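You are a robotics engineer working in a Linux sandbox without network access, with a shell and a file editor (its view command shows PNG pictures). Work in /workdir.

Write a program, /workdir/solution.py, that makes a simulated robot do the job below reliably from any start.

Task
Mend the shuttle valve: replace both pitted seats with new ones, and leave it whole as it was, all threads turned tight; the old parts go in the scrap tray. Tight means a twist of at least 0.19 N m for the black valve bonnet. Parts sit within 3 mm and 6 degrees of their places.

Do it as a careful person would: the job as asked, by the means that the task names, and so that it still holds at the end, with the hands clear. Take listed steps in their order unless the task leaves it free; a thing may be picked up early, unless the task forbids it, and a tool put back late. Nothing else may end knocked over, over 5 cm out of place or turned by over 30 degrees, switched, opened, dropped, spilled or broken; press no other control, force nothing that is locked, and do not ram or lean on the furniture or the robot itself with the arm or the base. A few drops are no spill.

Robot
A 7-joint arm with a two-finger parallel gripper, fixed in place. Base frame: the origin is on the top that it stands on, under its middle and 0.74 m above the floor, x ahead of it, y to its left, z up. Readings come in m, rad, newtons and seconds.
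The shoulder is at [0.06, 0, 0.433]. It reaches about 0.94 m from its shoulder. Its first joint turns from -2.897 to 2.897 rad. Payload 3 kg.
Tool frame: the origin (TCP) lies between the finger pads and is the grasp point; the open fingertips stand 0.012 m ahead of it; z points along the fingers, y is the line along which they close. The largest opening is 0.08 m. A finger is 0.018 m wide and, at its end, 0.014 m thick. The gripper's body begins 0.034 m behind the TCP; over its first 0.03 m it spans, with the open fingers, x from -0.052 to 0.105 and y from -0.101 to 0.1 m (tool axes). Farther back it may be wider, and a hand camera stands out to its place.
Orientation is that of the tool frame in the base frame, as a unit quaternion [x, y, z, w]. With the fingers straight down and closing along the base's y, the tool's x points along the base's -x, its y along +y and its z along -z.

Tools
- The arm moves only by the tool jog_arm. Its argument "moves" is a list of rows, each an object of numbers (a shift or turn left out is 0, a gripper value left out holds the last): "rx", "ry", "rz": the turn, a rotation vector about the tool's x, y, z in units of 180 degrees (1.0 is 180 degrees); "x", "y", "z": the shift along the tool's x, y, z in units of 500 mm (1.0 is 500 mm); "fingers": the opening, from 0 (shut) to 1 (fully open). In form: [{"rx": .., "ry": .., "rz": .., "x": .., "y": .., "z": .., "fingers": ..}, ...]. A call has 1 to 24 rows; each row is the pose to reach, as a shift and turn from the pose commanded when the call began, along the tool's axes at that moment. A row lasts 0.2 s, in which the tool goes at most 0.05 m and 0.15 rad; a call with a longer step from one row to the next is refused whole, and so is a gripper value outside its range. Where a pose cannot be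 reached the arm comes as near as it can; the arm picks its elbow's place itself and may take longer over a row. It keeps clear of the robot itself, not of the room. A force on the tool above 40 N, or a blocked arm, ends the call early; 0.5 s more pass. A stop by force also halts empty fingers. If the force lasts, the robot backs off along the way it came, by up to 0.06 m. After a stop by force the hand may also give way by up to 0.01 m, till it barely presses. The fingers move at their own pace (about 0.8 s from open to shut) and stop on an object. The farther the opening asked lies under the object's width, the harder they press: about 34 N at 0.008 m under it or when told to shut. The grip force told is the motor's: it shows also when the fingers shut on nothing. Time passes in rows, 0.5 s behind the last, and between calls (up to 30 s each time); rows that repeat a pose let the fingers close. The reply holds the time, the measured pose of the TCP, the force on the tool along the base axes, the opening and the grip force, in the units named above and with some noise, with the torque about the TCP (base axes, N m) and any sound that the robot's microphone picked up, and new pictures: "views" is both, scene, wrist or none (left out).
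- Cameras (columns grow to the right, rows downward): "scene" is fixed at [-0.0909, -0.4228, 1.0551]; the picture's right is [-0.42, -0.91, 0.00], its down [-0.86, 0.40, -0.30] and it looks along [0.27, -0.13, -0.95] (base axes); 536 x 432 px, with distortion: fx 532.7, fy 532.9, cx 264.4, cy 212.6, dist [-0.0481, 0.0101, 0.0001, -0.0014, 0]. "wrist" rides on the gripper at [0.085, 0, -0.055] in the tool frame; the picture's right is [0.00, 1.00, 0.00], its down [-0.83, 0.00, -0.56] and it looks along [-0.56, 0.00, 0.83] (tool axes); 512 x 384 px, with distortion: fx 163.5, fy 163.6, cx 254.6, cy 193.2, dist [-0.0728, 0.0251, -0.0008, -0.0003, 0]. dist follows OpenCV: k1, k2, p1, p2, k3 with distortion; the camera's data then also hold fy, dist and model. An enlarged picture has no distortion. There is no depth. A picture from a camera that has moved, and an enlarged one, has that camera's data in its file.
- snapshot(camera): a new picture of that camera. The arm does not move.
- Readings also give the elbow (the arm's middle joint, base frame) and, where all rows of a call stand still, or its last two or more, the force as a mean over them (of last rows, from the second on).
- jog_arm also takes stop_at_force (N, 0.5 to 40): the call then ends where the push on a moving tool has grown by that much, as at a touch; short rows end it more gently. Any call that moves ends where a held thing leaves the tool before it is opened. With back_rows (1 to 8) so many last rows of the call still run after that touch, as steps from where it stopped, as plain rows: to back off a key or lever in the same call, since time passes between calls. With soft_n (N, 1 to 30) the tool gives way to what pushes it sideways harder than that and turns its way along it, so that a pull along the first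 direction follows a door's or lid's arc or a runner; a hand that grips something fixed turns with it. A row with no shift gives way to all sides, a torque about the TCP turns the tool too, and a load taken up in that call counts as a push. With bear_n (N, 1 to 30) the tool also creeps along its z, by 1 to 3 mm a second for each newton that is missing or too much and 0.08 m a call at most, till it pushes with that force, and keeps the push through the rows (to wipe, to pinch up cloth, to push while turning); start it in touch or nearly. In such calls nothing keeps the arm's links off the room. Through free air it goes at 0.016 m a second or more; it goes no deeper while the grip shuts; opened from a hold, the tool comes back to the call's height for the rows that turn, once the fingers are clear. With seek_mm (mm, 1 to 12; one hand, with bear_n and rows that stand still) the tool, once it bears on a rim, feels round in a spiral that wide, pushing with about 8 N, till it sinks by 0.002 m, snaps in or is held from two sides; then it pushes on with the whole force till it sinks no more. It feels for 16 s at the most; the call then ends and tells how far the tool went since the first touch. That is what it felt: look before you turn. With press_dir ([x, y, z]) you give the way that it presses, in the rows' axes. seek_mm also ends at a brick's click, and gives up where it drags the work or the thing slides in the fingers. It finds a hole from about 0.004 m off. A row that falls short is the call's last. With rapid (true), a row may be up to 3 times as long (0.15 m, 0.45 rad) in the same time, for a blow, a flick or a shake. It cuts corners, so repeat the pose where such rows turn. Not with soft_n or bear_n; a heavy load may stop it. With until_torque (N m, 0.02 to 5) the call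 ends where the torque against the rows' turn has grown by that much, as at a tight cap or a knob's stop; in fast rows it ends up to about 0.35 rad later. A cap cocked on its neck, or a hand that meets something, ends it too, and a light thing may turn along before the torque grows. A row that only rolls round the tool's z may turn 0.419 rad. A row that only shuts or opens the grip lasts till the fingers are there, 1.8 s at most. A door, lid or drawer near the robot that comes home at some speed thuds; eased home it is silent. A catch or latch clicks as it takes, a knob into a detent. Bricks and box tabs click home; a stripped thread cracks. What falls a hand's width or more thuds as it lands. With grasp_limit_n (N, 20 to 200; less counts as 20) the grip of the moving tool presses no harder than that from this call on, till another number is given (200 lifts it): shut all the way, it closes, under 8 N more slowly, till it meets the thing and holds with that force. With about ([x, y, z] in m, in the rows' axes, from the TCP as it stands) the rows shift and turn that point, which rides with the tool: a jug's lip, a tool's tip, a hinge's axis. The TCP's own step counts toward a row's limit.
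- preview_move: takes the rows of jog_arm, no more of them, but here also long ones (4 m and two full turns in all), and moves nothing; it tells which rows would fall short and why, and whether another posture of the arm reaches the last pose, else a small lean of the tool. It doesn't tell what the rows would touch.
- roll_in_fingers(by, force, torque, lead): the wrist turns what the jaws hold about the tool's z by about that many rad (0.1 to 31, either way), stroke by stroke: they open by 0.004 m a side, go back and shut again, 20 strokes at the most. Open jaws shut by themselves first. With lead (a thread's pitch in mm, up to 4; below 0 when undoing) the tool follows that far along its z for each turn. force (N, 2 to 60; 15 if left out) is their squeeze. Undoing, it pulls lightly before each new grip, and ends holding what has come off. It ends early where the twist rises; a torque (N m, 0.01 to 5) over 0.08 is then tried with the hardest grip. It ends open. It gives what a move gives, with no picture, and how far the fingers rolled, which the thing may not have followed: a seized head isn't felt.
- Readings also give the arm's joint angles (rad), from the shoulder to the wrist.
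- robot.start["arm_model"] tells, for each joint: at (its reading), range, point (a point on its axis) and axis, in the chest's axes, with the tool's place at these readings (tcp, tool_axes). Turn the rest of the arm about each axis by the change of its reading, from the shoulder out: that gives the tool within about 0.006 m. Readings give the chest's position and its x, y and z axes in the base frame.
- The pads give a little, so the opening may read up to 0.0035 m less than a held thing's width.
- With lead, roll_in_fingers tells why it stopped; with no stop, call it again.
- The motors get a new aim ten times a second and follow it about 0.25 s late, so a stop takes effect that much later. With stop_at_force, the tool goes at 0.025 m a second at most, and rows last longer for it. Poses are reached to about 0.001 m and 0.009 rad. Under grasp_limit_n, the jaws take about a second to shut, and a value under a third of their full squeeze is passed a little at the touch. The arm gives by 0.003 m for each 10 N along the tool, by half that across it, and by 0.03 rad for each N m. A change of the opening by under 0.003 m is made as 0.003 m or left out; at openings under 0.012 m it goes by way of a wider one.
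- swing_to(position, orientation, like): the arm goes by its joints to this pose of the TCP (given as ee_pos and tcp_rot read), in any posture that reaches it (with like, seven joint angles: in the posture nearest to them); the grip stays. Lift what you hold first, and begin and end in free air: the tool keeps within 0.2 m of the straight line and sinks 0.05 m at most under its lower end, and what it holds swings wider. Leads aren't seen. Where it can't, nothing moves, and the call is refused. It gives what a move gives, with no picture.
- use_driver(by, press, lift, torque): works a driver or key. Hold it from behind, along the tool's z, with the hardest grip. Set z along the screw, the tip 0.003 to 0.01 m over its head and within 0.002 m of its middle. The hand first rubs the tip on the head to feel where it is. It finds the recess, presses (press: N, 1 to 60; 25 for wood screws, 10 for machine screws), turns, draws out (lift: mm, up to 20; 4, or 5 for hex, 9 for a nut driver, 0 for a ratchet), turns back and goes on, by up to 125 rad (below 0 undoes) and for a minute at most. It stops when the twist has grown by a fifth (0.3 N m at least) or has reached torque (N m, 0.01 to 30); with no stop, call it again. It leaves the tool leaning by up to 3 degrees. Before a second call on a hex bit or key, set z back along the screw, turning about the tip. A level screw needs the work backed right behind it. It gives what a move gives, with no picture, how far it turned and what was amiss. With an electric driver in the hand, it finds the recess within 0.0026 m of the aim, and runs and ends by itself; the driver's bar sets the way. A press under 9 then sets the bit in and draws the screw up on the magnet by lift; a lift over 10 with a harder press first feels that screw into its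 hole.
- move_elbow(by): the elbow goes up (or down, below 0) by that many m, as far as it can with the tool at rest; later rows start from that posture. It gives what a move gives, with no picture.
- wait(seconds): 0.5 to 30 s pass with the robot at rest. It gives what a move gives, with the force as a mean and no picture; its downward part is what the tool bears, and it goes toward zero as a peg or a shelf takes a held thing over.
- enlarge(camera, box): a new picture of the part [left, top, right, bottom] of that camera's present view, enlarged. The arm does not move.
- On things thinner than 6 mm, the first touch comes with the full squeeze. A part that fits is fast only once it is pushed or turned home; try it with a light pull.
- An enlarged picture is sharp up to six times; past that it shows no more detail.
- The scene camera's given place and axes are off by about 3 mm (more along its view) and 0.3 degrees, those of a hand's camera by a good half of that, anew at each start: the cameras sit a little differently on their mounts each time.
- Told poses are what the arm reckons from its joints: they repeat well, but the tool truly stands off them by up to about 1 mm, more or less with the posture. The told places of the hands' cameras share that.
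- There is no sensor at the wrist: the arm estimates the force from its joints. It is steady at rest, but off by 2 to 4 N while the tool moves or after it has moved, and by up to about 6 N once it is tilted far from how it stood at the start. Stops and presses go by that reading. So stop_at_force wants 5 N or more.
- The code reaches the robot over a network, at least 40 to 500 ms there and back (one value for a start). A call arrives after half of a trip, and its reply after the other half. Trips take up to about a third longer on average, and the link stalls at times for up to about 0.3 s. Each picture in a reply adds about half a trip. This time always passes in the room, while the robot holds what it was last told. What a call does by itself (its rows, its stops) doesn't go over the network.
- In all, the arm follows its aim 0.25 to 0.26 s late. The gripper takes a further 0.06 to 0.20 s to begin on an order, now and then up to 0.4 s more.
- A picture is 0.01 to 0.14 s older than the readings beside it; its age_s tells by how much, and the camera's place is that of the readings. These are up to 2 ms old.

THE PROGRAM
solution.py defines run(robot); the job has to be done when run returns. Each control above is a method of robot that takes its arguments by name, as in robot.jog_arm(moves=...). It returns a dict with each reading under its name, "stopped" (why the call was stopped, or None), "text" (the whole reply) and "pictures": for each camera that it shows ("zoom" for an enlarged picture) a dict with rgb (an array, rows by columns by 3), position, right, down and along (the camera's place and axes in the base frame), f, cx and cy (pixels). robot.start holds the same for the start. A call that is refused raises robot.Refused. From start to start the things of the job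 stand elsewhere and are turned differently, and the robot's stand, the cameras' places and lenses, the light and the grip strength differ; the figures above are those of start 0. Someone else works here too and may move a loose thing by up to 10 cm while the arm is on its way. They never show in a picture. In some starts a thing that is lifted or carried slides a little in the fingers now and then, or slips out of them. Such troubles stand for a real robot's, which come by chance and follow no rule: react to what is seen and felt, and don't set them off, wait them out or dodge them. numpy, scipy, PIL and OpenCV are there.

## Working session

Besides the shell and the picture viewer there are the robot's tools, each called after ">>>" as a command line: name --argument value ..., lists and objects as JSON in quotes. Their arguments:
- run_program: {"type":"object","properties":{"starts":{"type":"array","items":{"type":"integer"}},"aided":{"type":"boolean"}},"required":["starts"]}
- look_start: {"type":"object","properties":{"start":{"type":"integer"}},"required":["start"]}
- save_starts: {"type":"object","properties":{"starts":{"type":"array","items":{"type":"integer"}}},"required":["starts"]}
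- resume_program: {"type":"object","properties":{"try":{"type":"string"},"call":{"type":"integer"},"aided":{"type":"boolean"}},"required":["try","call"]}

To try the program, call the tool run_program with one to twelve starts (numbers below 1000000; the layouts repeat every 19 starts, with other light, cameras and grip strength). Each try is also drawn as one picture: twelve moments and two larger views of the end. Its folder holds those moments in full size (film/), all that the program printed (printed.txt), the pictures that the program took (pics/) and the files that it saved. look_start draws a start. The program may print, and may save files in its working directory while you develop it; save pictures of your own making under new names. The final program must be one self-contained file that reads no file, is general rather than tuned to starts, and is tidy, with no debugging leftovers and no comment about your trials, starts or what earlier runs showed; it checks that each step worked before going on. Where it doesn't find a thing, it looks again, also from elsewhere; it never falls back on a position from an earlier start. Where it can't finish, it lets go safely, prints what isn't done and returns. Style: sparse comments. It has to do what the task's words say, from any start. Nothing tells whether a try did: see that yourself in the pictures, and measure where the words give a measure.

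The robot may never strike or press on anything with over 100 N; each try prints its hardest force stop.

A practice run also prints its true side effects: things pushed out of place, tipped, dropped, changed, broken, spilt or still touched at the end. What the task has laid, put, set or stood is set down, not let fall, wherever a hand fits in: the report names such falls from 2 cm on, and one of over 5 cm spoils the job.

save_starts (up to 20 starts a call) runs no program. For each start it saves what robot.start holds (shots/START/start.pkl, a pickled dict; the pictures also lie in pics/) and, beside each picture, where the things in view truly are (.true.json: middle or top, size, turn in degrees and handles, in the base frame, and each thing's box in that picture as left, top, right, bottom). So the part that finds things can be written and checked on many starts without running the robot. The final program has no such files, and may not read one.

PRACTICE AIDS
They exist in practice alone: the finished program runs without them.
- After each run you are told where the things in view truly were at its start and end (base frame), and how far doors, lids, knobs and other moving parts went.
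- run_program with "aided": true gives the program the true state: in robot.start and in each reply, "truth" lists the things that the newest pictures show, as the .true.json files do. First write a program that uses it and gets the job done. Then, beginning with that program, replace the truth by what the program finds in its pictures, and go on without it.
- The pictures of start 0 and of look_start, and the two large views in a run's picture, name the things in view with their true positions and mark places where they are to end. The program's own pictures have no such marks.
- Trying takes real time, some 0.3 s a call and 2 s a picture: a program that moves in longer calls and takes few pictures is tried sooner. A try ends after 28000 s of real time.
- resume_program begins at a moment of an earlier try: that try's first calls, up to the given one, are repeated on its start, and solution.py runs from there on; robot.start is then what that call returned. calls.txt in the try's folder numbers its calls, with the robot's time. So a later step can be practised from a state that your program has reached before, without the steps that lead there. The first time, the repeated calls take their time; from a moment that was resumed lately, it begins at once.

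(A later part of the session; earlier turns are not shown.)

```bash
cd /workdir; grep -A60 "== tighten" runs/018_start10/trace.txt | cut -c1-260 | sed 's/, /,/g'; echo;  grep -A60 "== tighten" runs/018_start11/trace.txt | cut -c1-330 | sed 's/, /,/g' | tail -n 12; grep -B14 -A8 SEARCH runs/018_start11/trace.txt | cut -c1-150| sed 's/, /,/g'
```

```text
== tighten
  #229 jog_a t 387.9 [0.1444,-0.6888,0.2184] F [-1.4,-0.7,0.2] Mz -0.01 g 0.0559 q [-1.45,0.7,0.0,1.61,0.0,0.84,-3.2]  ['stops so far: 1,the hardest at 40 N']
  #230 swing t 389.0 [0.1445,-0.6892,0.2133] F [-1.4,0.3,-0.4] Mz 0.06 g 0.0559 q [-1.45,0.71,0.0,1.61,0.0,0.83,-3.2]  ['stops so far: 1,the hardest at 40 N']
  #231 wait t 390.3 [0.1445,-0.6892,0.2133] F [-1.3,0.3,-0.3] Mz 0.06 g 0.0559 q [-1.45,0.71,0.0,1.61,0.0,0.83,-3.2]  ['stops so far: 1,the hardest at 40 N']
     match BONNET sup 0.64 foot [144.6,-689.5,60.0] d [0.1,-0.1,0.0] tilt 0.0 yaw -139.9
  #233 jog_a t 392.8 [0.1445,-0.69,0.1781] F [-1.8,-0.2,1.1] Mz -0.15 g 0.0559 q [-1.45,0.77,0.0,1.59,-0.0,0.78,-3.2]  ['stops so far: 1,the hardest at 40 N']
     match BONNET sup 0.61 foot [144.0,-689.7,60.2] d [-0.6,-0.2,0.1] tilt 0.0 yaw -140.0
  #235 jog_a t 394.8 [0.1434,-0.6894,0.1778] F [-0.4,-0.2,0.6] Mz -0.11 g 0.0559 q [-1.45,0.77,0.0,1.6,-0.0,0.78,-3.2]  ['stops so far: 1,the hardest at 40 N']
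  #236 jog_a t 397.6 [0.144,-0.6899,0.1278] F [-1.3,0.1,0.3] Mz -0.08 g 0.0559 q [-1.45,0.87,0.0,1.56,-0.0,0.71,-3.2]  ['stops so far: 1,the hardest at 40 N']
  #237 jog_a t 399.6 [0.1442,-0.6899,0.1281] F [-0.8,0.2,0.3] Mz -0.1 g 0.0359 q [-1.45,0.87,0.0,1.56,-0.0,0.71,-3.2]  ['stops so far: 1,the hardest at 40 N']
  #238 jog_a t 405.4 [0.1445,-0.6909,0.1277] F [1.4,-4.0,1.2] Mz 0.08 g 0.0359 q [-1.0,0.98,-0.54,1.53,0.63,0.81,-0.4]  ['stops so far: 1,the hardest at 40 N']
tight? [0.18,-0.15,0.08] 0.0359
  #239 jog_a t 410.4 [0.1444,-0.6898,0.1274] F [-2.2,-0.3,0.3] Mz -0.08 g 0.0359 q [-1.46,0.87,0.02,1.56,-0.03,0.71,-3.18]  ['stops so far: 1,the hardest at 40 N']
  #240 jog_a t 415.9 [0.1443,-0.6907,0.127] F [1.1,-3.3,-0.2] Mz -0.06 g 0.0359 q [-1.01,0.98,-0.53,1.53,0.62,0.8,-0.4]  ['stops so far: 1,the hardest at 40 N']
tight? [0.38,-0.13,-0.06] 0.0359
  #241 jog_a t 420.5 [0.1444,-0.6897,0.1262] F [-0.8,-1.5,0.3] Mz -0.07 g 0.0359 q [-1.48,0.88,0.03,1.56,-0.04,0.71,-3.18]  ['stops so far: 1,the hardest at 40 N']
  #242 jog_a t 423.0 [0.1442,-0.6898,0.1265] F [1.8,0.6,-1.6] Mz -0.14 g 0.0359 q [-2.3,1.48,1.26,1.47,-1.45,1.28,-3.64]  ['out of reach,approached as far as the arm can: row 8 (row 8: joint 7 at its end (1 is at the shoulder); short','stops so far
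!! tighten the arm cannot follow

  #278 jog_a t 413.1 [0.1451,0.3101,0.1262] F [0.3,-1.2,2.8] Mz 0.12 g 0.0359 q [1.2,0.26,-0.01,2.89,-0.45,-0.01,-3.26]  
  #279 jog_a t 420.3 [0.1446,0.3107,0.1254] F [-0.1,2.9,7.7] Mz 0.31 g 0.0359 q [1.62,0.28,-0.09,2.84,0.91,0.03,-1.13]  
tight? [-0.19,0.28,0.31] 0.0359
  #280 jog_a t 425.7 [0.1449,0.3099,0.1254] F [0.1,0.5,3.0] Mz 0.15 g 0.0359 q [1.21,0.26,-0.03,2.89,-0.48,-0.01,-3.24]  
  #281 jog_a t 431.3 [0.1448,0.3107,0.1247] F [-4.2,1.3,3.7] Mz 0.08 g 0.0359 q [1.63,0.28,-0.11,2.83,0.9,0.04,-1.13]  
tight? [0.06,-0.06,0.08] 0.0359
  #282 jog_a t 435.9 [0.1448,0.3099,0.1248] F [-1.3,-0.3,3.8] Mz 0.33 g 0.0359 q [1.2,0.26,-0.03,2.88,-0.51,-0.01,-3.22]  
  #283 jog_a t 441.1 [0.1446,0.3107,0.1239] F [-0.6,5.8,3.0] Mz 0.07 g 0.0359 q [1.59,0.29,-0.07,2.84,0.89,0.03,-1.13]  
tight? [-0.12,0.06,0.07] 0.0359
  #284 jog_a t 446.1 [0.1448,0.3102,0.1245] F [0.1,-0.7,2.0] Mz 0.13 g 0.0359 q [1.17,0.26,-0.0,2.88,-0.52,-0.0,-3.22]  
  #285 jog_a t 448.7 [0.145,0.3102,0.1242] F [-0.5,-1.1,5.1] Mz 0.18 g 0.0359 q [-0.14,0.7,1.06,2.75,-1.57,0.6,-3.64]  ['out of reach,approached as far as the arm can: row 9 (row 9: joint 7 at its end (1 is at the shoulder); short']
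!! tighten the arm cannot follow
     match SEAT sup 0.77 foot [145.0,310.4,58.2] d [-0.2,-0.1,0.2] tilt 0.0 yaw -110.2
  #169 jog_a t 266.3 [0.1445,0.3103,0.145] F [0.4,1.6,1.4] Mz -0.22 g 0.038 q [0.37,0.26,0.67,2.84,-1.04,0.19,-2.31]  
== pick shuttle 
  #170 jog_a t 267.3 [0.1445,0.3105,0.145] F [0.4,1.5,1.6] Mz -0.22 g 0.03 q [0.37,0.26,0.67,2.84,-1.04,0.19,-2.3]  
  #171 swing t 269.9 [0.1342,0.488,0.1489] F [0.3,0.7,0.8] Mz 0.12 g 0.03 q [1.42,0.41,0.0,2.4,0.0,0.34,-2.94]  
  #172 wait t 270.9 [0.1345,0.4878,0.1491] F [0.6,0.7,0.8] Mz 0.12 g 0.03 q [1.42,0.4,0.0,2.4,-0.0,0.34,-2.94]  
     match SHUTTLE sup 0.53 foot [134.8,488.2,3.3] d [0.2,0.4,0.1] tilt 0.0 yaw 130.4
  #174 jog_a t 272.5 [0.1349,0.4879,0.0723] F [1.8,0.1,2.7] Mz 0.14 g 0.03 q [1.42,0.63,-0.0,2.32,0.01,0.2,-2.95]  
     match SHUTTLE sup 0.48 foot [134.4,488.2,3.6] d [-0.4,-0.0,0.3] tilt 0.0 yaw 130.4
  #176 jog_a t 273.4 [0.1346,0.4881,0.0618] F [1.0,-0.4,2.0] Mz 0.29 g 0.03 q [1.42,0.66,-0.0,2.31,0.0,0.18,-2.95]  
  #177 jog_a t 274.8 [0.1343,0.4878,0.0425] F [0.3,-0.4,1.9] Mz 0.31 g 0.03 q [1.42,0.71,0.0,2.28,-0.0,0.15,-2.94]  
  #178 jog_a t 275.7 [0.1342,0.4879,0.0425] F [0.3,-0.2,2.1] Mz 0.32 g 0.0183 q [1.42,0.71,0.0,2.28,-0.0,0.15,-2.94]  
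  #179 jog_a t 276.7 [0.1342,0.4878,0.0425] F [0.3,-0.4,2.0] Mz 0.32 g 0.0292 q [1.42,0.71,0.0,2.28,-0.0,0.15,-2.94]  
  #180 jog_a t 278.3 [0.1344,0.4876,0.1488] F [0.4,-0.2,1.7] Mz -0.08 g 0.0292 q [1.41,0.4,0.0,2.4,-0.01,0.34,-2.94]  
SEARCH shuttle
  #181 wait t 280.9 [0.1341,0.4877,0.1491] F [0.4,-0.3,2.3] Mz -0.11 g 0.0292 q [1.41,0.4,0.01,2.4,-0.01,0.34,-2.94]  
[{'name': 'brass shuttle','centre': [0.135,0.49,0.025],'size': [0.02,0.02,0.039],'yaw': 55.0,'tilt': 0,'foot_top_z': [0.005,0.044]}]
     match SHUTTLE sup 0.58 foot [135.6,489.3,5.3] d [2.7,18.8,-9.9] tilt 0.0 yaw 0.0
== pick shuttle 
  #184 jog_a t 282.2 [0.1341,0.4877,0.1491] F [0.5,-0.3,2.2] Mz -0.11 g 0.0292 q [1.41,0.4,0.01,2.4,-0.01,0.34,-2.94]  
  #185 swing t 283.0 [0.1352,0.4893,0.149] F [0.9,0.2,1.9] Mz -0.03 g 0.0292 q [1.41,0.41,0.01,2.39,-0.01,0.35,-2.94]  
  #186 wait t 284.1 [0.1351,0.4893,0.149] F [1.0,0.2,1.8] Mz -0.02 g 0.0292 q [1.41,0.41,0.01,2.39,-0.01,0.34,-2.94]  
     match SHUTTLE sup 0.53 foot [135.0,489.3,5.3] d [-0.6,0.0,-0.0] tilt 0.0 yaw -0.0
```

```bash
cd /workdir && ls && cat build.sh && wc -l src/*.py && cat src/a_head.py src/b_kin.py
```

```text
build.sh
cal.pkl
dev.py
fits.py
layouts.pkl
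layouts.py
mont.py
pics
runs
shots
solution.py
src
start0
t1.py
t_cal.py
t_pad.py
t_prof.py
t_prof2.py
tools.py
tr.sh
trace.txt
v
x1.py
xlib.py
#!/bin/bash
# build.sh aided | debug | final
cd /workdir
case $1 in
 aided) L="src/[a-w]_*.py src/x_dbg.py src/x_aided.py src/x_run.py";;
 debug) L="src/[a-w]_*.py src/x_dbg.py src/x_run.py";;
 final) L="src/[a-w]_*.py";;
esac
python - $L <<'P'
import sys
open('solution.py','w').write('\n\n\n'.join(open(f).read().strip('\n') for f in sys.argv[1:])+'\n')
P
python -c "import solution"
   73 src/a_head.py
   99 src/b_kin.py
  238 src/c_arm.py
  240 src/d_pic.py
   27 src/e_parts.py
   67 src/f_eye.py
   69 src/g_bench.py
  339 src/h_job.py
   58 src/x_aided.py
   66 src/x_collect.py
   24 src/x_dbg.py
   17 src/x_probe.py
   23 src/x_run.py
 1340 total
"""Mend the shuttle valve: open it, swap both seats, close it and turn it tight."""
import collections
import itertools
import math

import cv2
import numpy as np
from scipy import ndimage
from scipy.spatial.transform import Rotation

UP = np.array([0.0, 0.0, 1.0])
TIP = 0.012
FULL_OPEN = 0.08
CARRY_HEIGHT = 0.11
YAWS = np.radians(np.arange(0, 360, 10))


class Trouble(Exception):
    """A step did not work."""


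class Lost(Trouble):
    """The held part has left the fingers."""

    def __init__(self, where):
        super().__init__("a part slipped out of the fingers")
        self.where = where


def wrap(angle):
    return (angle + math.pi) % math.tau - math.pi


def unit(v):
    return v / np.maximum(np.linalg.norm(v, axis=-1, keepdims=True), 1e-12)


def rot_z(angle):
    angle = np.asarray(angle, float)
    m = np.zeros(angle.shape + (3, 3))
    m[..., 0, 0] = m[..., 1, 1] = np.cos(angle)
    m[..., 1, 0] = np.sin(angle)
    m[..., 0, 1] = -m[..., 1, 0]
    m[..., 2, 2] = 1
    return m


def rot_y(angle):
    return rot_z(angle)[..., [1, 2, 0], :][..., [1, 2, 0]]


def tool_axes(yaw, lean=0.0):
    """Fingers down, the camera's side towards yaw; a positive lean raises that side."""
    return rot_z(yaw + math.pi) @ rot_y(math.pi + lean)


def grid(*axes):
    return np.stack(np.meshgrid(*axes, indexing="ij"), -1).reshape(-1, len(axes))


def ring(radius, z, count=24):
    a = np.arange(count) * math.tau / count
    return np.stack([radius * np.cos(a), radius * np.sin(a), np.full(count, z)], -1)


def flat(point, z=0.0):
    return np.array([point[0], point[1], z])


def apart(a, b):
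    return np.linalg.norm(np.asarray(a)[..., :2] - np.asarray(b)[..., :2], axis=-1)


class Kinematics:
    """The arm as a chain of turns about z, y, z, y, z, y, z."""

    def __init__(self, start):
        model = start["arm_model"]
        points = np.array(model["point"] + [model["tcp"]]) + start["chest position"]
        frames = self.frames(np.array(model["at"]))
        self.shoulder = points[0]
        self.links = [f.T @ d for f, d in zip(frames, np.diff(points, axis=0))]
        self.low, self.high = np.array(model["range"]).T

    @staticmethod
    def frames(q):
        turns = [(rot_y if i % 2 else rot_z)(q[..., i]) for i in range(7)]
        return list(itertools.accumulate(turns, np.matmul))

    def forward(self, q):
        """The places of the joints and of the TCP, and the joints' frames."""
        frames = self.frames(q)
        steps = [f @ link for f, link in zip(frames, self.links)]
        return list(itertools.accumulate(steps, initial=self.shoulder + 0 * steps[0])), frames

    def margin(self, q):
        return np.minimum(q - self.low, self.high - q).min(-1)

    def azimuth(self, point):
        return math.atan2(point[1] - self.shoulder[1], point[0] - self.shoulder[0])

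    def swivel(self, q):
        """How far the elbow leans out of the upright plane through shoulder and wrist."""
        places, _ = self.forward(q)
        line, elbow = unit(places[5] - self.shoulder), places[3] - self.shoulder
        return math.asin(min(abs(unit(np.cross(UP, line)) @ unit(elbow - line * (line @ elbow))), 1))

    def inverse(self, position, axes, q7, near=None):
        """The joint angles for a pose with the last joint at q7, or None."""
        upper, fore = self.links[1] + self.links[2], self.links[3]
        hand = axes @ rot_z(-q7)
        reach = position - hand @ (self.links[5] + self.links[6]) - self.shoulder
        a, b = np.linalg.norm(upper), np.linalg.norm(fore)
        bend = (reach @ reach - a * a - b * b) / (2 * a * b)
        if abs(bend) > 0.985:
            return None
        q4 = math.acos(bend) + math.atan2(upper[0], upper[2]) - math.atan2(fore[0], fore[2])
        along = (rot_y(-q4) @ upper + fore)[2]
        x, y, z = hand.T @ reach
        if abs(along) >= math.hypot(x, z):
            return None
        swing = math.acos(along / math.hypot(x, z))
        q6 = wrap(-swing - math.atan2(x, z))
        q5 = math.atan2(y, math.hypot(x, z) * math.sin(swing))
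        m = hand @ rot_y(-q6) @ rot_z(-q5) @ rot_y(-q4)
        q1, q2, q3 = math.atan2(m[1, 2], m[0, 2]), math.acos(min(m[2, 2], 1)), math.atan2(m[2, 1], -m[2, 0])
        options = [(q1, q2, q3), (wrap(q1 + math.pi), -q2, wrap(q3 + math.pi))]
        if q2 < 0.02:
            q1 = self.azimuth(position) if near is None else near[0]
            options = [(q1, 0.0, wrap(math.atan2(m[1, 0], m[0, 0]) - q1))]
        options = [np.array([*o, q4, q5, q6, q7]) for o in options]
        options = [q for q in options if self.margin(q) > 0.02]
        key = (lambda q: abs(q[2])) if near is None else (lambda q: np.abs(q - near).sum())
        return min(options, key=key, default=None)


class Solid:
    """A convex obstacle, given by its bounding planes in a frame that stands on the bench."""

    def __init__(self, origin, yaw, planes):
        planes = np.array(planes, float)
        self.normals = planes[:, :3] @ rot_z(yaw).T
        self.offsets = planes[:, 3] + self.normals @ flat(origin)

    @classmethod
    def box(cls, origin, yaw, xs, ys, top, extra=()):
        sides = [(-1, 0, 0, -xs[0]), (1, 0, 0, xs[1]), (0, -1, 0, -ys[0]), (0, 1, 0, ys[1])]
        return cls(origin, yaw, [*sides, (0, 0, 1, top), *extra])

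    @classmethod
    def post(cls, origin, radius, top):
        return cls(origin, 0.0, [(*n, radius) for n in ring(1, 0, 8)] + [(0, 0, 1, top)])

    @classmethod
    def level(cls, top):
        return cls((0, 0), 0.0, [(0, 0, 1, top)])

    def distance(self, points):
        return (points @ self.normals.T - self.offsets).max(-1)


def hand_shape(opening):
    """Points on the gripper in the tool frame, each with the room that it needs."""
    side = opening / 2
    fingers = [(x, s * (side + y), z, 0.001) for x in (-0.009, 0.009) for s in (-1, 1)
               for y, z in ((0, TIP), (0.014, TIP), (0.018, -0.01), (0.03, -0.032))]
    body = grid((-0.052, -0.02, 0.01, 0.04), np.linspace(-0.101, 0.101, 11), (-0.034, -0.11), (0.005,))
    camera = grid((0.06, 0.083, 0.105), (-0.028, 0, 0.028), (-0.034, -0.085), (0.005,))
    wrist = [(0, 0, z, 0.065) for z in (-0.13, -0.19, -0.25)]
    return np.vstack([fingers, body, camera, wrist])
```

```bash
cd /workdir && cat src/c_arm.py src/d_pic.py
```

```text
class Stance:
    """A way to hold the hand over a place: its yaw, lean and last joint."""

    def __init__(self, yaw, lean, q7):
        self.yaw, self.lean, self.q7 = yaw, lean, q7
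        self.axes = tool_axes(yaw, lean)

    def turned(self, angle):
        return Stance(self.yaw + angle, self.lean, self.q7 - angle)


class Arm:
    """Moves the hand, and keeps it and the arm off the known obstacles."""

    def __init__(self, robot):
        self.robot = robot
        self.reading = robot.start
        self.kin = Kinematics(robot.start)
        self.aim, self.aim_axes = self.position, self.axes
        self.opening = self.width = self.gap
        self.load = None
        self.room = {
            "bench": Solid.level(0.0),
            "stand": Solid.box((0, 0), 0.0, (-0.2, 0.152), (-0.138, 0.223), 0.1),
            "mast": Solid.post((-0.16, 0.17), 0.035, 2.0),
        }

    @property
    def position(self):
        return np.array(self.reading["ee_pos"], float)

    @property
    def axes(self):
        return Rotation.from_quat(self.reading["tcp_rot"]).as_matrix()

    @property
    def yaw(self):
        return math.atan2(*self.axes[1::-1, 0])

    @property
    def joints(self):
        return np.array(self.reading["joint angles"], float)

    @property
    def gap(self):
        return self.reading["finger_gap"]

    @property
    def held(self):
        """The load's pose in the room."""
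        return self.load.moved(self.position, self.axes)

    def hold(self, pose):
        self.load = pose.moved(-self.position).moved(0.0, self.axes.T)

    def grips(self, width):
        self.width = width
        return -0.004 < self.gap - width < 0.0075

    def call(self, tool, **arguments):
        self.reading = getattr(self.robot, tool)(**arguments)
        return self.reading

    def check_load(self):
        if self.load is None:
            return
        if self.reading["stopped"]:
            self.call("wait", seconds=0.5)
        if not self.grips(self.width):
            where, self.load = self.held.middle, None
            raise Lost(where)

    def shape(self):
        if self.load is None:
            return hand_shape(self.opening)
        outline = self.load.outline()
        return np.vstack([hand_shape(self.gap), np.c_[outline, np.zeros(len(outline))]])

    def distances(self, postures, shape, ignore=()):
        """The free distance, by posture, point of the shape or the forearm, and obstacle."""
        places, frames = self.kin.forward(np.asarray(postures))
        hand = places[7][:, None] + shape[:, :3] @ frames[6].transpose(0, 2, 1)
        elbow, wrist, across = places[3], places[5], frames[4][..., 1]
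        links = [elbow + t * (wrist - elbow) + s * across for t in (0, 0.3, 0.55, 0.8, 1) for s in (-0.05, 0, 0.05)]
        points = np.concatenate([hand, np.stack(links, 1)], 1)
        radii = np.r_[shape[:, 3], np.full(len(links), 0.068)]
        solids = [solid for name, solid in self.room.items() if name not in ignore]
        return np.stack([solid.distance(points) - radii for solid in solids], -1)

    def strain(self, postures, shape, ignore):
        """How awkward these postures are; infinite where they touch something."""
        free = self.distances(postures, shape, ignore).min(0)
        swivel = self.kin.swivel(postures[0])
        if free.min() <= 0 or swivel > 0.6:
            return math.inf
        comfort = np.where(shape[:, 3] < 0.002, 0.008, 0.035)
        comfort = np.r_[comfort, np.full(len(free) - len(shape), 0.035)]
        tight = max(1 - (free[:, 1:].min(1) / comfort).min(), 0)
        limits = max(1 - self.kin.margin(postures).min() / 0.2, 0)
        stretched = max(0.9 - postures[:, 3].min(), 0)
        wound = max(abs(postures[0, 6] + 0.8) - 2.2, 0)
        return 8 * tight ** 2 + 5 * limits ** 2 + 20 * stretched + 5 * wound + 4 * swivel

    def stances(self, points, shape, yaws=YAWS, leans=(0.0,), ignore=(), turns=(0.0,)):
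        """Cost and stance, best first, of the ways to reach all points(axes), also when turned."""
        found = []
        for lean, swivels in itertools.product(leans, ((0.0,), (-0.25, 0.25, -0.5, 0.5), (-0.75, 0.75))):
            price = 20 * abs(lean - leans[0])
            if found and min(cost for cost, _ in found) < price + 1:
                continue
            for yaw, swivel in itertools.product(yaws, swivels):
                places = points(tool_axes(yaw, lean))
                stance = Stance(yaw, lean, wrap(self.kin.azimuth(places[0]) - yaw + math.pi + swivel + 0.8) - 0.8)
                postures = []
                for place, turned in itertools.product(places, map(stance.turned, turns)):
                    postures.append(self.kin.inverse(place, turned.axes, turned.q7, postures[-1] if postures else None))
                    if postures[-1] is None:
                        break
                else:
                    cost = price + self.strain(np.array(postures), shape, ignore) + 0.1 * abs(stance.q7 - self.joints[6])
                    found += [(cost, stance)] if cost < math.inf else []
        return sorted(found, key=lambda item: item[0])

    def stance(self, points, shape, **options):
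        found = self.stances(points, shape, **options)
        if not found:
            raise Trouble("the hand cannot get there")
        return found[0][1]

    def route(self, goal):
        """Postures that lead to the goal by straight joint moves, clear of the room."""
        start, shape = self.joints, self.shape()
        ends = self.distances([start, goal], shape).min((0, 1))
        wanted = np.minimum(ends - 0.006, 0.035)
        wanted[0] = min(ends[0] - 0.02, CARRY_HEIGHT - 0.01)

        def raised(q, z):
            places, frames = self.kin.forward(q)
            if places[7][2] > z - 0.02:
                return q
            outward = unit(flat(places[7] - self.kin.shoulder))
            for shift in (0, 0.04, -0.04, 0.08, -0.08, 0.12):
                via = self.kin.inverse(flat(places[7], z) + shift * outward, frames[6], q[6], q)
                if via is not None and self.kin.margin(via) > 0.06:
                    return via
            return q

        def clear(a, b):
            path = np.linspace(a, b, 3 + int(np.abs(b - a).max() / 0.04))
            return (self.distances(path, shape).min((0, 1)) >= wanted).all()

        for z in (0.0, 0.2, 0.25, 0.3, 0.36, 0.42):
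            a, b = raised(start, z), raised(goal, z)
            for vias in ([], [a], [b], [a, b]) if z else ([],):
                legs = [start, *vias, goal]
                if all(clear(p, q) for p, q in zip(legs, legs[1:])):
                    pieces = [np.linspace(p, q, 2 + int(np.abs(q - p)[:6].max() / 1.1))[1:]
                              for p, q in zip(legs, legs[1:]) if np.abs(q - p).max() > 1e-6]
                    return np.vstack(pieces or [goal])
        raise Trouble("there is no clear way for the arm")

    def travel(self, position, stance):
        goal = self.kin.inverse(position, stance.axes, stance.q7)
        if goal is None:
            raise Trouble("the place is out of reach")
        route = self.route(goal)
        for posture in route[:-1]:
            places, frames = self.kin.forward(posture)
            self.swing(places[7], frames[6], posture)
        self.swing(position, stance.axes, goal)
        self.call("wait", seconds=0.5)
        self.check_load()

    def swing(self, position, axes, posture):
        try:
            self.call("swing_to", position=position.tolist(), like=posture.tolist(),
                      orientation=Rotation.from_matrix(axes).as_quat().tolist())
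        except self.robot.Refused:
            for between in np.linspace(self.joints, posture, 5)[1:-1]:
                places, frames = self.kin.forward(between)
                self.glide(places[7], frames[6])
            self.glide(position, axes)
            return
        arrived = not self.reading["stopped"] and np.linalg.norm(self.position - position) < 0.005
        self.aim, self.aim_axes = (position, axes) if arrived else (self.position, self.axes)
        self.check_load()
        if not arrived:
            raise Trouble("the arm was held up on its way")

    def play(self, path, **options):
        """Run rows of (position, axes, opening); tells whether they ran without a stop."""
        rows = []
        for position, axes, opening in path:
            shift = self.aim_axes.T @ (position - self.aim) / 0.5
            spin = Rotation.from_matrix(self.aim_axes.T @ axes).as_rotvec() / math.pi
            values = np.round(np.r_[shift, spin, opening / FULL_OPEN], 7).tolist()
            rows.append(dict(zip(("x", "y", "z", "rx", "ry", "rz", "fingers"), values)))
        origin, way = self.aim, unit(path[-1][0] - self.aim)
        reading = self.call("jog_arm", moves=rows, **options)
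        stop, short = reading["stopped"], "out of reach" in reading["text"]
        self.aim, self.aim_axes, self.opening = path[-1]
        if stop and "row's line" in stop:
            self.aim = origin + way * (way @ (self.position - origin))
        elif stop or short:
            self.aim, self.aim_axes = self.position, self.axes
        self.check_load()
        if short:
            raise Trouble("the arm cannot follow")
        return not stop

    def move(self, position=None, axes=None, step=0.025, turn=0.14, rest=0, **options):
        """Go straight to a pose; tells whether it got there without a stop."""
        position = self.aim if position is None else position
        shift = position - self.aim
        spin = Rotation.from_matrix((self.aim_axes if axes is None else axes) @ self.aim_axes.T).as_rotvec()
        count = max(1, math.ceil(np.linalg.norm(shift) / step), math.ceil(np.linalg.norm(spin) / turn))
        shares = np.r_[np.arange(1, count + 1) / count, np.ones(rest)]
        path = [(self.aim + s * shift, Rotation.from_rotvec(s * spin).as_matrix() @ self.aim_axes, self.opening)
                for s in shares]
        return all(self.play(path[i:i + 24], **options) for i in range(0, len(path), 24))

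    def glide(self, position=None, axes=None, **options):
        if not self.move(position, axes, **options):
            raise Trouble("the hand has met something")

    def feel(self, position, force=6, **options):
        """Creep to a place; tells whether it was reached. A stop counts only if it comes again at once."""
        while not self.move(position, stop_at_force=force, **options):
            stopped_at = self.position
            self.glide(self.aim - 0.003 * unit(position - self.aim))
            if self.move(position, step=0.002, stop_at_force=force):
                return True
            if np.linalg.norm(self.position - stopped_at) < 0.002:
                return False
        return True

    def fingers(self, opening, **options):
        self.play([(self.aim, self.aim_axes, opening)], **options)
class Picture:
    """A picture with its camera."""

    def __init__(self, data):
        self.rgb = np.asarray(data["rgb"], np.float32)
        self.position = np.array(data["position"], float)
        self.axes = np.array([data["right"], data["down"], data["along"]], float)
        self.focal = np.array([data["f"], data.get("fy", data["f"])], float)
        self.centre = np.array([data["cx"], data["cy"]], float)
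        self.dist = np.array(data.get("dist", np.zeros(5)), float)
        self.size = np.array(self.rgb.shape[1::-1])

    def project(self, points):
        local = (points - self.position) @ self.axes.T
        xy = np.clip(local[..., :2] / np.maximum(local[..., 2:], 1e-6), -3, 3)
        if self.dist.any():
            k1, k2, p1, p2, k3 = self.dist
            x, y = xy[..., 0], xy[..., 1]
            r = x * x + y * y
            xy = np.stack([x * k + 2 * p1 * x * y + p2 * (r + 2 * x * x),
                           y * k + 2 * p2 * x * y + p1 * (r + 2 * y * y)], -1)
        return xy * self.focal + self.centre

    def inside(self, pixels, border=1):
        return ((pixels >= border) & (pixels <= self.size - 1 - border)).all(-1)

    def scale(self, point):
        """Pixels to the metre at that point."""
        return self.focal[0] / max((point - self.position) @ self.axes[2], 1e-3)

    def edge_map(self, sigma):
        """The colour gradient's outer product (xx, xy, yy), scaled to the height of a step."""
        smooth = cv2.GaussianBlur(np.log(self.rgb + 30), (0, 0), sigma)
        gy, gx = (g * 2.5 * sigma for g in np.gradient(smooth, axis=(0, 1)))
        return np.dstack([(gx * gx).mean(2), (gx * gy).mean(2), (gy * gy).mean(2)])


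def sample(image, pixels):
    uv = pixels.reshape(-1, 2).astype(np.float32)
    padded = np.vstack([uv, np.zeros((-len(uv) % 1024, 2), np.float32)]).reshape(-1, 1024, 2)
    values = cv2.remap(image, padded, None, cv2.INTER_LINEAR)
    return values.reshape(-1, *image.shape[2:])[:len(uv)].reshape(pixels.shape[:-1] + image.shape[2:])


def edge_strength(edge_map, pixels, normals):
    """How strong an edge with that normal lies at each pixel."""
    xx, xy, yy = np.moveaxis(sample(edge_map, pixels), -1, 0)
    u, v = normals[..., 0], normals[..., 1]
    across = np.maximum(xx * u * u + 2 * xy * u * v + yy * v * v, 0)
    return np.maximum(np.sqrt(across) - np.sqrt(np.maximum(xx + yy - across, 0)), 0)


class Edges:
    """Points on a model's edges, with their directions, to be laid over a picture."""

    def __init__(self, picture, points, tangents):
        seen = picture.inside(picture.project(points), 3)
        self.picture, self.points, self.tangents = picture, points[seen], tangents[seen]

    def normals(self):
        along = unit(self.picture.project(self.points + 1e-4 * self.tangents) - self.picture.project(self.points))
        return along[:, ::-1] * (1, -1)

    def scores(self, edge_map, shifts):
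        """The share of the model that lies on edges, for each shift."""
        if len(self.points) < 12:
            return np.zeros(len(shifts))
        strength = edge_strength(edge_map, self.picture.project(self.points + shifts[:, None]), self.normals())
        return (strength / (strength + 0.08)).mean(1)

    def offsets(self, edge_map, reach):
        """The distance to the nearest edge along each normal, and that edge's weight."""
        steps = np.arange(-reach - 0.5, reach + 0.75, 0.5)
        normals = self.normals()[:, None]
        strength = edge_strength(edge_map, self.picture.project(self.points)[:, None] + steps[:, None] * normals, normals)
        before, middle, after = strength[:, :-2], strength[:, 1:-1], strength[:, 2:]
        peaks = np.where((middle > before) & (middle >= after), middle, 0)
        best = (peaks * np.exp(-(steps[1:-1] / reach) ** 2)).argmax(1)
        a, b, c, peak = (m[np.arange(len(best)), best] for m in (before, middle, after, peaks))
        fine = np.clip(0.5 * (a - c) / np.minimum(a - 2 * b + c, -1e-9), -1, 1)
        return steps[1:-1][best] + 0.5 * fine, peak ** 2 / (peak ** 2 + 0.06 ** 2)

    def refine(self, pivot, freedoms, rounds=8):
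        """Settle on the picture's edges; each freedom is the likely shift and turn (6 numbers).

        Gives the shift of the pivot, the turn about it and the share of the model that is seen.
        """
        freedoms = np.array(freedoms, float)
        amounts, start, tangents = np.zeros(len(freedoms)), self.points, self.tangents
        if len(start) < 12:
            return np.zeros(3), np.eye(3), 0.0
        edge_map = self.picture.edge_map(1.2)
        for reach in np.linspace(5, 2, rounds):
            offsets, weights = self.offsets(edge_map, reach)
            weights = weights / (1 + (offsets / (0.4 * reach)) ** 2) ** 2
            drift = freedoms[:, None, :3] + np.cross(freedoms[:, None, 3:], self.points - pivot)
            moved = self.picture.project(self.points + 0.01 * drift) - self.picture.project(self.points)
            slope = (100 * moved * self.normals()).sum(-1)
            weighted = slope * weights * 40 / len(weights)
            amounts += np.linalg.solve(weighted @ slope.T + np.eye(len(amounts)), weighted @ offsets - amounts)
            shift, spin = np.split(amounts @ freedoms, 2)
            turn = Rotation.from_rotvec(spin).as_matrix()
            self.points, self.tangents = (start - pivot) @ turn.T + pivot + shift, tangents @ turn.T
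        offsets, weights = self.offsets(edge_map, 2)
        return shift, turn, float((weights * (np.abs(offsets) < 1.3)).mean())


def shifting(*vectors):
    return [np.r_[v, 0, 0, 0] for v in vectors]


def turning(*vectors):
    return [np.r_[0, 0, 0, v] for v in vectors]


def segments(pairs, spacing=0.001):
    points, tangents = [], []
    for a, b in np.array(pairs, float):
        count = max(2, int(np.linalg.norm(b - a) / spacing))
        points.append(a + (np.arange(count)[:, None] + 0.5) / count * (b - a))
        tangents.append(np.tile(unit(b - a), (count, 1)))
    return np.vstack(points), np.vstack(tangents)


class Part:
    """A shape in mm: round profiles of (radius, height) pairs from its foot up, and upright prisms."""

    def __init__(self, outer=(), inner=(), bands=(), prisms=(), enough=0.4):
        self.outer, self.inner, bands = (np.array(p, float).reshape(-1, 2) / 1000 for p in (outer, inner, bands))
        self.circles = np.vstack([self.outer, self.inner, bands])
        self.prisms = [(np.array(corners, float) / 1000, low / 1000, high / 1000) for corners, low, high in prisms]
        self.lines = [line for corners, low, high in self.prisms for a, b in zip(corners, np.roll(corners, -1, 0))
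                      for line in ((flat(a, low), flat(b, low)), (flat(a, high), flat(b, high)), (flat(a, low), flat(a, high)))]
        self.hull = np.vstack([ring(r, z, 12) for r, z in self.outer] + self.lines)
        self.radius, self.height = np.linalg.norm(self.hull[:, :2], axis=1).max(), self.hull[:, 2].max()
        self.enough = enough

    def covers(self, points, skin=1e-4):
        radius, z = np.linalg.norm(points[..., :2], axis=-1), points[..., 2]
        solid = np.zeros(z.shape, bool)
        if len(self.outer):
            solid = (radius < np.interp(z, *self.outer.T[::-1], 0, 0) - skin) & (z < self.height - skin)
        for corners, low, high in self.prisms:
            inward = unit(np.roll(corners, -1, 0) - corners)[:, ::-1] * (-1, 1)
            depth = (points[..., :2] @ inward.T - (corners * inward).sum(1)).min(-1)
            solid |= (depth > skin) & (z > low + skin) & (z < high - skin)
        if len(self.inner):
            solid &= radius > np.interp(z, *self.inner.T[::-1], 0) + skin
        return solid


class Pose:
    """Where a part is: the middle of its foot and its axes, with the share of its edges that was seen."""

    def __init__(self, part, foot, axes=np.eye(3), support=0.0):
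        self.part, self.foot, self.axes, self.support = part, np.array(foot, float), axes, support
        self.axis = axes[:, 2]
        self.middle, self.top = self.at(part.height / 2), self.at(part.height)
        self.tilt = math.acos(min(abs(self.axis[2]), 1))
        self.lying = self.tilt > 0.8
        self.yaw = math.atan2(*axes[1::-1, 2 if self.lying else 0])

    def at(self, height):
        return self.foot + height * self.axis

    def world(self, points):
        return np.asarray(points) @ self.axes.T + self.foot

    def local(self, points):
        return (points - self.foot) @ self.axes

    def moved(self, shift, turn=np.eye(3), pivot=0.0):
        return Pose(self.part, turn @ (self.foot - pivot) + pivot + shift, turn @ self.axes, self.support)

    def turned(self, angle):
        return self.moved(0.0, rot_z(angle), self.middle)

    def outline(self):
        return self.world(self.part.hull)

    def heights(self):
        heights = self.outline()[:, 2]
        return heights.min(), heights.max()

    def edges(self, picture, screens=(), spacing=0.001):
        """The rims, flanks and ridges that the camera sees past the part itself and the screens."""
        part, lines = self.part, list(self.part.lines)
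        x, y, _ = self.local(picture.position)
        for (r0, z0), (r1, z1) in zip(part.outer, part.outer[1:]):
            for side in (-1, 1) if r0 == r1 and math.hypot(x, y) > 1.2 * r0 else ():
                spoke = rot_z(math.atan2(y, x) + side * math.acos(r0 / math.hypot(x, y)))[:, 0] * r0
                lines.append((flat(spoke, z0), flat(spoke, z1)))
        pieces = [segments(lines, spacing)] if lines else []
        for radius, z in part.circles:
            rim = ring(radius, z, max(12, int(math.tau * radius / spacing)))
            pieces.append((rim, unit(np.cross(UP, rim))))
        points, tangents = (np.vstack(column) for column in zip(*pieces))
        points, tangents = self.world(points), tangents @ self.axes.T
        seen = unscreened(picture, points, [self, *screens])
        return Edges(picture, points[seen], tangents[seen])


def resting(part, point, yaw=0.0, lying=False):
    """The part on a level face, its middle over that point of the face."""
    if not lying:
        return Pose(part, point, rot_z(yaw))
    axes = rot_z(yaw) @ rot_y(math.pi / 2)
    return Pose(part, point + part.radius * UP - part.height / 2 * axes[:, 2], axes)


def unscreened(picture, points, screens):
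    depths = np.r_[np.arange(0.0005, 0.012, 0.0007), np.arange(0.012, 0.1, 0.002)]
    rays = points[:, None] + unit(picture.position - points)[:, None] * depths[:, None]
    return ~np.any([screen.part.covers(screen.local(rays)).any(1) for screen in screens], 0)


def span(reach, step):
    count = math.ceil(reach / step)
    return np.arange(-count, count + 1) * step


def match(picture, guesses, reach, freedoms, screens=(), ways=np.eye(3)[:2]):
    """The pose that fits best: each guess is shifted along the ways, then the best ones settle."""
    pixel = 1 / picture.scale(guesses[0].middle)
    step = max(2 * pixel, 0.0005, np.max(reach) / 16)
    spacing = max(3 * pixel, 0.001, guesses[0].part.radius / 25)
    shifts = grid(*[span(r, step) for r in np.broadcast_to(reach, len(ways))]) @ np.array(ways)
    edge_map, ranked = picture.edge_map(max(0.6 * step / pixel, 1.2)), []
    for guess in guesses:
        scores = guess.edges(picture, screens, 1.5 * spacing).scores(edge_map, shifts)
        ranked.append((scores.max(), guess.moved(shifts[scores.argmax()])))
    settled = []
    for _, pose in sorted(ranked, key=lambda item: -item[0])[:3]:
        shift, turn, pose.support = pose.edges(picture, screens, spacing).refine(pose.middle, freedoms)
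        settled.append(pose.moved(shift, turn, pose.middle))
    return max(settled, key=lambda pose: pose.support)


ON_LEVEL = shifting(*np.diag([0.003, 0.003, 0.0005])) + turning(0.05 * UP)
```

```bash
cd /workdir && cat src/e_parts.py src/f_eye.py src/g_bench.py
```

```text
def rectangle(half_x, half_y, x=0, y=0):
    return [(x - half_x, y - half_y), (x + half_x, y - half_y), (x + half_x, y + half_y), (x - half_x, y + half_y)]


SEAT = Part(outer=[(10.85, 0), (11.85, 1), (11.85, 20.9), (10.85, 22)],
            inner=[(6.85, 0), (5.35, 1.6), (5.35, 20.4), (6.85, 22)],
            bands=[(11.75, 9.4), (11.75, 12.2)])
SHUTTLE = Part(outer=[(3.3, 0), (4.8, 2), (4.8, 13), (9.3, 13), (9.9, 13.7), (9.9, 25.6), (9.3, 26.3), (4.8, 26.3),
                      (4.8, 37.3), (3.3, 39.3)])
BONNET = Part(outer=[(20, 0), (20, 12), (17, 17), (17, 63), (10.5, 77), (10.5, 92), (9.5, 93)],
              prisms=[(ring(20.8, 0, 6)[:, :2], 63.8, 76.3)])
NECK = Part(outer=[(16.3, 1.5), (16.3, 10.5), (15.2, 12.5)], inner=[(12.3, 1), (12.3, 11), (13, 12.5)])
BODY = Part(prisms=[(rectangle(70, 40), 0, 8), (rectangle(40, 30), 8, 54)])
HOLDER = Part(inner=[(5.5, 0), (5.5, 15), (6.5, 16)], prisms=[(rectangle(22, 18), 0, 16)])
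TRAY = Part(prisms=[(rectangle(70, 2, y=48), 4, 28), (rectangle(70, 2, y=-48), 4, 28), (rectangle(2, 46, x=68), 4, 28),
                    (rectangle(2, 46, x=-68), 4, 28), (rectangle(70, 50), 0, 4)], enough=0.3)

PITCH, THREAD, STROKES = 0.0015, 0.006, 8
HALF_TURN = math.pi - 1e-4

# A grip: the part's width there, and the length from its foot that the fingers leave bare.
Grip = collections.namedtuple("Grip", "width bare")
SEAT_MIDDLE, SEAT_TOP = Grip(0.024, 0.003), Grip(0.024, 0.0105)
SHUTTLE_PIN, SHUTTLE_BODY = Grip(0.0096, 0.0273), Grip(0.02, 0.012)
BONNET_HEX = Grip(0.036, 0.056)
BONNET_GRIP = BONNET_HEX.bare + TIP
RAISING_LEANS = (0.6, 0.5)
def pad_edges(gap):
    """The outline of the dark finger pads, in the tool frame."""
    x, front, back, half = 0.00825, 0.01015, -0.00545, gap / 2
    lines = []
    for s in (-1, 1):
        inner, outer, side = s * (half + 0.002), s * (half + 0.0075), s * (half + 0.00945)
        lines += [((x, inner, front), (x, outer, front)), ((-x, inner, back), (-x, outer, back)),
                  ((x, side, front - 0.002), (x, side, back + 0.002))]
    return segments(lines, 0.0005)


def camera_shift(picture, position, axes, gap):
    """How far the hand's camera sits off its told place, and how surely the pads tell that."""
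    points, tangents = pad_edges(gap)
    edges = Edges(picture, points @ axes.T + position, tangents @ axes.T)
    steps = span(0.007, 0.0007)
    shifts = grid(steps, steps, steps)
    coarse = shifts[edges.scores(picture.edge_map(2), shifts).argmax()]
    edges.points = edges.points + coarse
    fine, _, support = edges.refine(position, shifting(*np.eye(3) * 0.003))
    return -(coarse + fine) @ axes, support


class Eyes:
    """The two cameras; the hand's camera is placed from the tool, on which it rides."""

    def __init__(self, robot, arm):
        self.robot, self.arm = robot, arm
        self.scene, self.wrist = (Picture(robot.start["pictures"][name]) for name in ("scene", "wrist"))
        self.mount, self.mount_axes = (self.wrist.position - arm.position) @ arm.axes, self.wrist.axes @ arm.axes

    def placed(self, picture, camera):
        if camera == "wrist":
            picture.position = self.arm.position + self.arm.axes @ self.mount
        return picture

    def view(self, camera):
        """The camera as it stands now, with an earlier picture."""
        self.wrist.axes = self.mount_axes @ self.arm.axes.T
        return self.placed(self.wrist if camera == "wrist" else self.scene, camera)

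    def shot(self, camera):
        return self.placed(Picture(self.robot.snapshot(camera=camera)["pictures"][camera]), camera)

    def zoom(self, point, radius, camera="wrist"):
        """An enlarged picture of a ball round the point."""
        view = self.view(camera)
        pixels = view.project(point + radius * unit(grid(*[(-1.0, 0.0, 1.0)] * 3)))
        low, high = pixels.min(0), pixels.max(0)
        size = view.size * np.clip(((high - low) / view.size).max(), 1 / 6, 0.9)
        corner = np.clip((low + high - size) / 2, 0, view.size - size)
        box = [int(round(v)) for v in (*corner, *(corner + size))]
        return self.placed(Picture(self.robot.enlarge(camera=camera, box=box)["pictures"]["zoom"]), camera)

    def calibrate(self):
        """Find the hand camera's true place from the pads; tells whether they showed clearly."""
        arm = self.arm
        picture = self.zoom(arm.position, 0.3 * arm.gap + 0.017)
        shift, support = camera_shift(picture, arm.position, arm.axes, arm.gap)
        if support > 0.8:
            self.mount = self.mount + shift
        return support > 0.8

    def fingers(self):
        half = self.arm.gap * 500
        shape = Part(prisms=[(rectangle(9, 8, y=s * (half + 8)), -40, 11) for s in (-1, 1)])
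        return Pose(shape, self.arm.position, self.arm.axes)
class Thing:
    """A loose part and where it was last seen."""

    def __init__(self, name, part, finish):
        self.name, self.part, self.finish, self.pose = name, part, finish, None


class Bench:
    """What is known of the things on the bench, and the looks that keep it true."""

    def __init__(self, arm, eyes):
        self.arm, self.eyes = arm, eyes
        self.bonnet = Thing("bonnet", BONNET, "black")
        self.shuttle = Thing("shuttle", SHUTTLE, "brass")
        self.old = [Thing(f"old {level} seat", SEAT, "rust") for level in ("upper", "lower")]
        self.new = [Thing(f"new {level} seat", SEAT, "steel") for level in ("lower", "upper")]
        self.things = [self.bonnet, self.shuttle, *self.old, *self.new]
        self.body = self.neck = self.holder = self.tray = self.leaflet = None

    def note(self, thing, pose):
        thing.pose = pose
        self.arm.room.pop(thing.name, None)
        if pose is not None:
            radius = apart(pose.outline(), pose.middle).max()
            self.arm.room[thing.name] = Solid.post(pose.middle, radius, pose.heights()[1])

    def note_fixture(self, name, pose):
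        for i, (corners, _, top) in enumerate(pose.part.prisms):
            self.arm.room[name, i] = Solid.box(pose.foot, pose.yaw, *np.sort(corners, 0)[[0, -1]].T, top)
        return pose

    def screens(self, pose):
        """What may hide a part at that pose."""
        poses = [self.body, self.neck, self.holder, self.tray] + [thing.pose for thing in self.things]
        near = [p for p in poses if p is not None and apart(p.foot, pose.foot) < 0.13
                and not (p.part is pose.part and (p.part is TRAY or np.linalg.norm(p.middle - pose.middle) < 0.015))]
        return near + [self.eyes.fingers()] + ([self.arm.held] if self.arm.load else [])

    def sight(self, pose, reach=0.004):
        """Look at a part that should be near that pose; gives its pose or None."""
        part = pose.part
        picture = self.eyes.zoom(pose.middle, max(part.radius, part.height / 2.2) + reach + 0.006)
        turns = span(0.45, 0.11) if part is BONNET or pose.lying else span(0.1, 0.05) if part is TRAY else [0.0]
        found = match(picture, [pose.turned(a) for a in turns], reach, ON_LEVEL, self.screens(pose))
        return found if found.support > part.enough else None

    def look_at_load(self):
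        """Measure how the held part sits in the fingers."""
        arm = self.arm
        pose, (x, y, z) = arm.held, arm.axes.T
        picture = self.eyes.zoom(pose.middle + 0.003 * z, max(pose.part.radius, pose.part.height / 2.2) + 0.012)
        guesses = [pose.moved(0.0, Rotation.from_rotvec(a * y).as_matrix(), arm.position) for a in span(0.3, 0.1)]
        freedoms = shifting(0.001 * x, 0.0004 * y, 0.002 * z) + turning(0.03 * y, 0.005 * x, 0.005 * z)
        found = match(picture, guesses, (0.004, 0.01), freedoms, [self.eyes.fingers()], ways=(x, z))
        if found.support > pose.part.enough:
            arm.hold(found)

    def identify(self, thing, point, camera):
        """Take a close look at a point of a level face; gives the thing's pose if it is there."""
        part = thing.part
        picture = self.eyes.zoom(point + part.radius * UP, 0.7 * part.height + 0.018, camera)
        guesses = [resting(part, point, a) for a in (span(0.45, 0.11) if part is BONNET else [0.0])]
        guesses += [resting(part, point, a, True) for a in np.radians(np.arange(0, 360 if part is BONNET else 180, 12))]
        found = match(picture, guesses, 0.014, ON_LEVEL, self.screens(guesses[0]))
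        return found if found.support > part.enough else None

    def find_tray(self):
        seen = self.sight(self.tray, 0.015)
        self.tray = self.note_fixture("tray", seen or self.search_tray())
```

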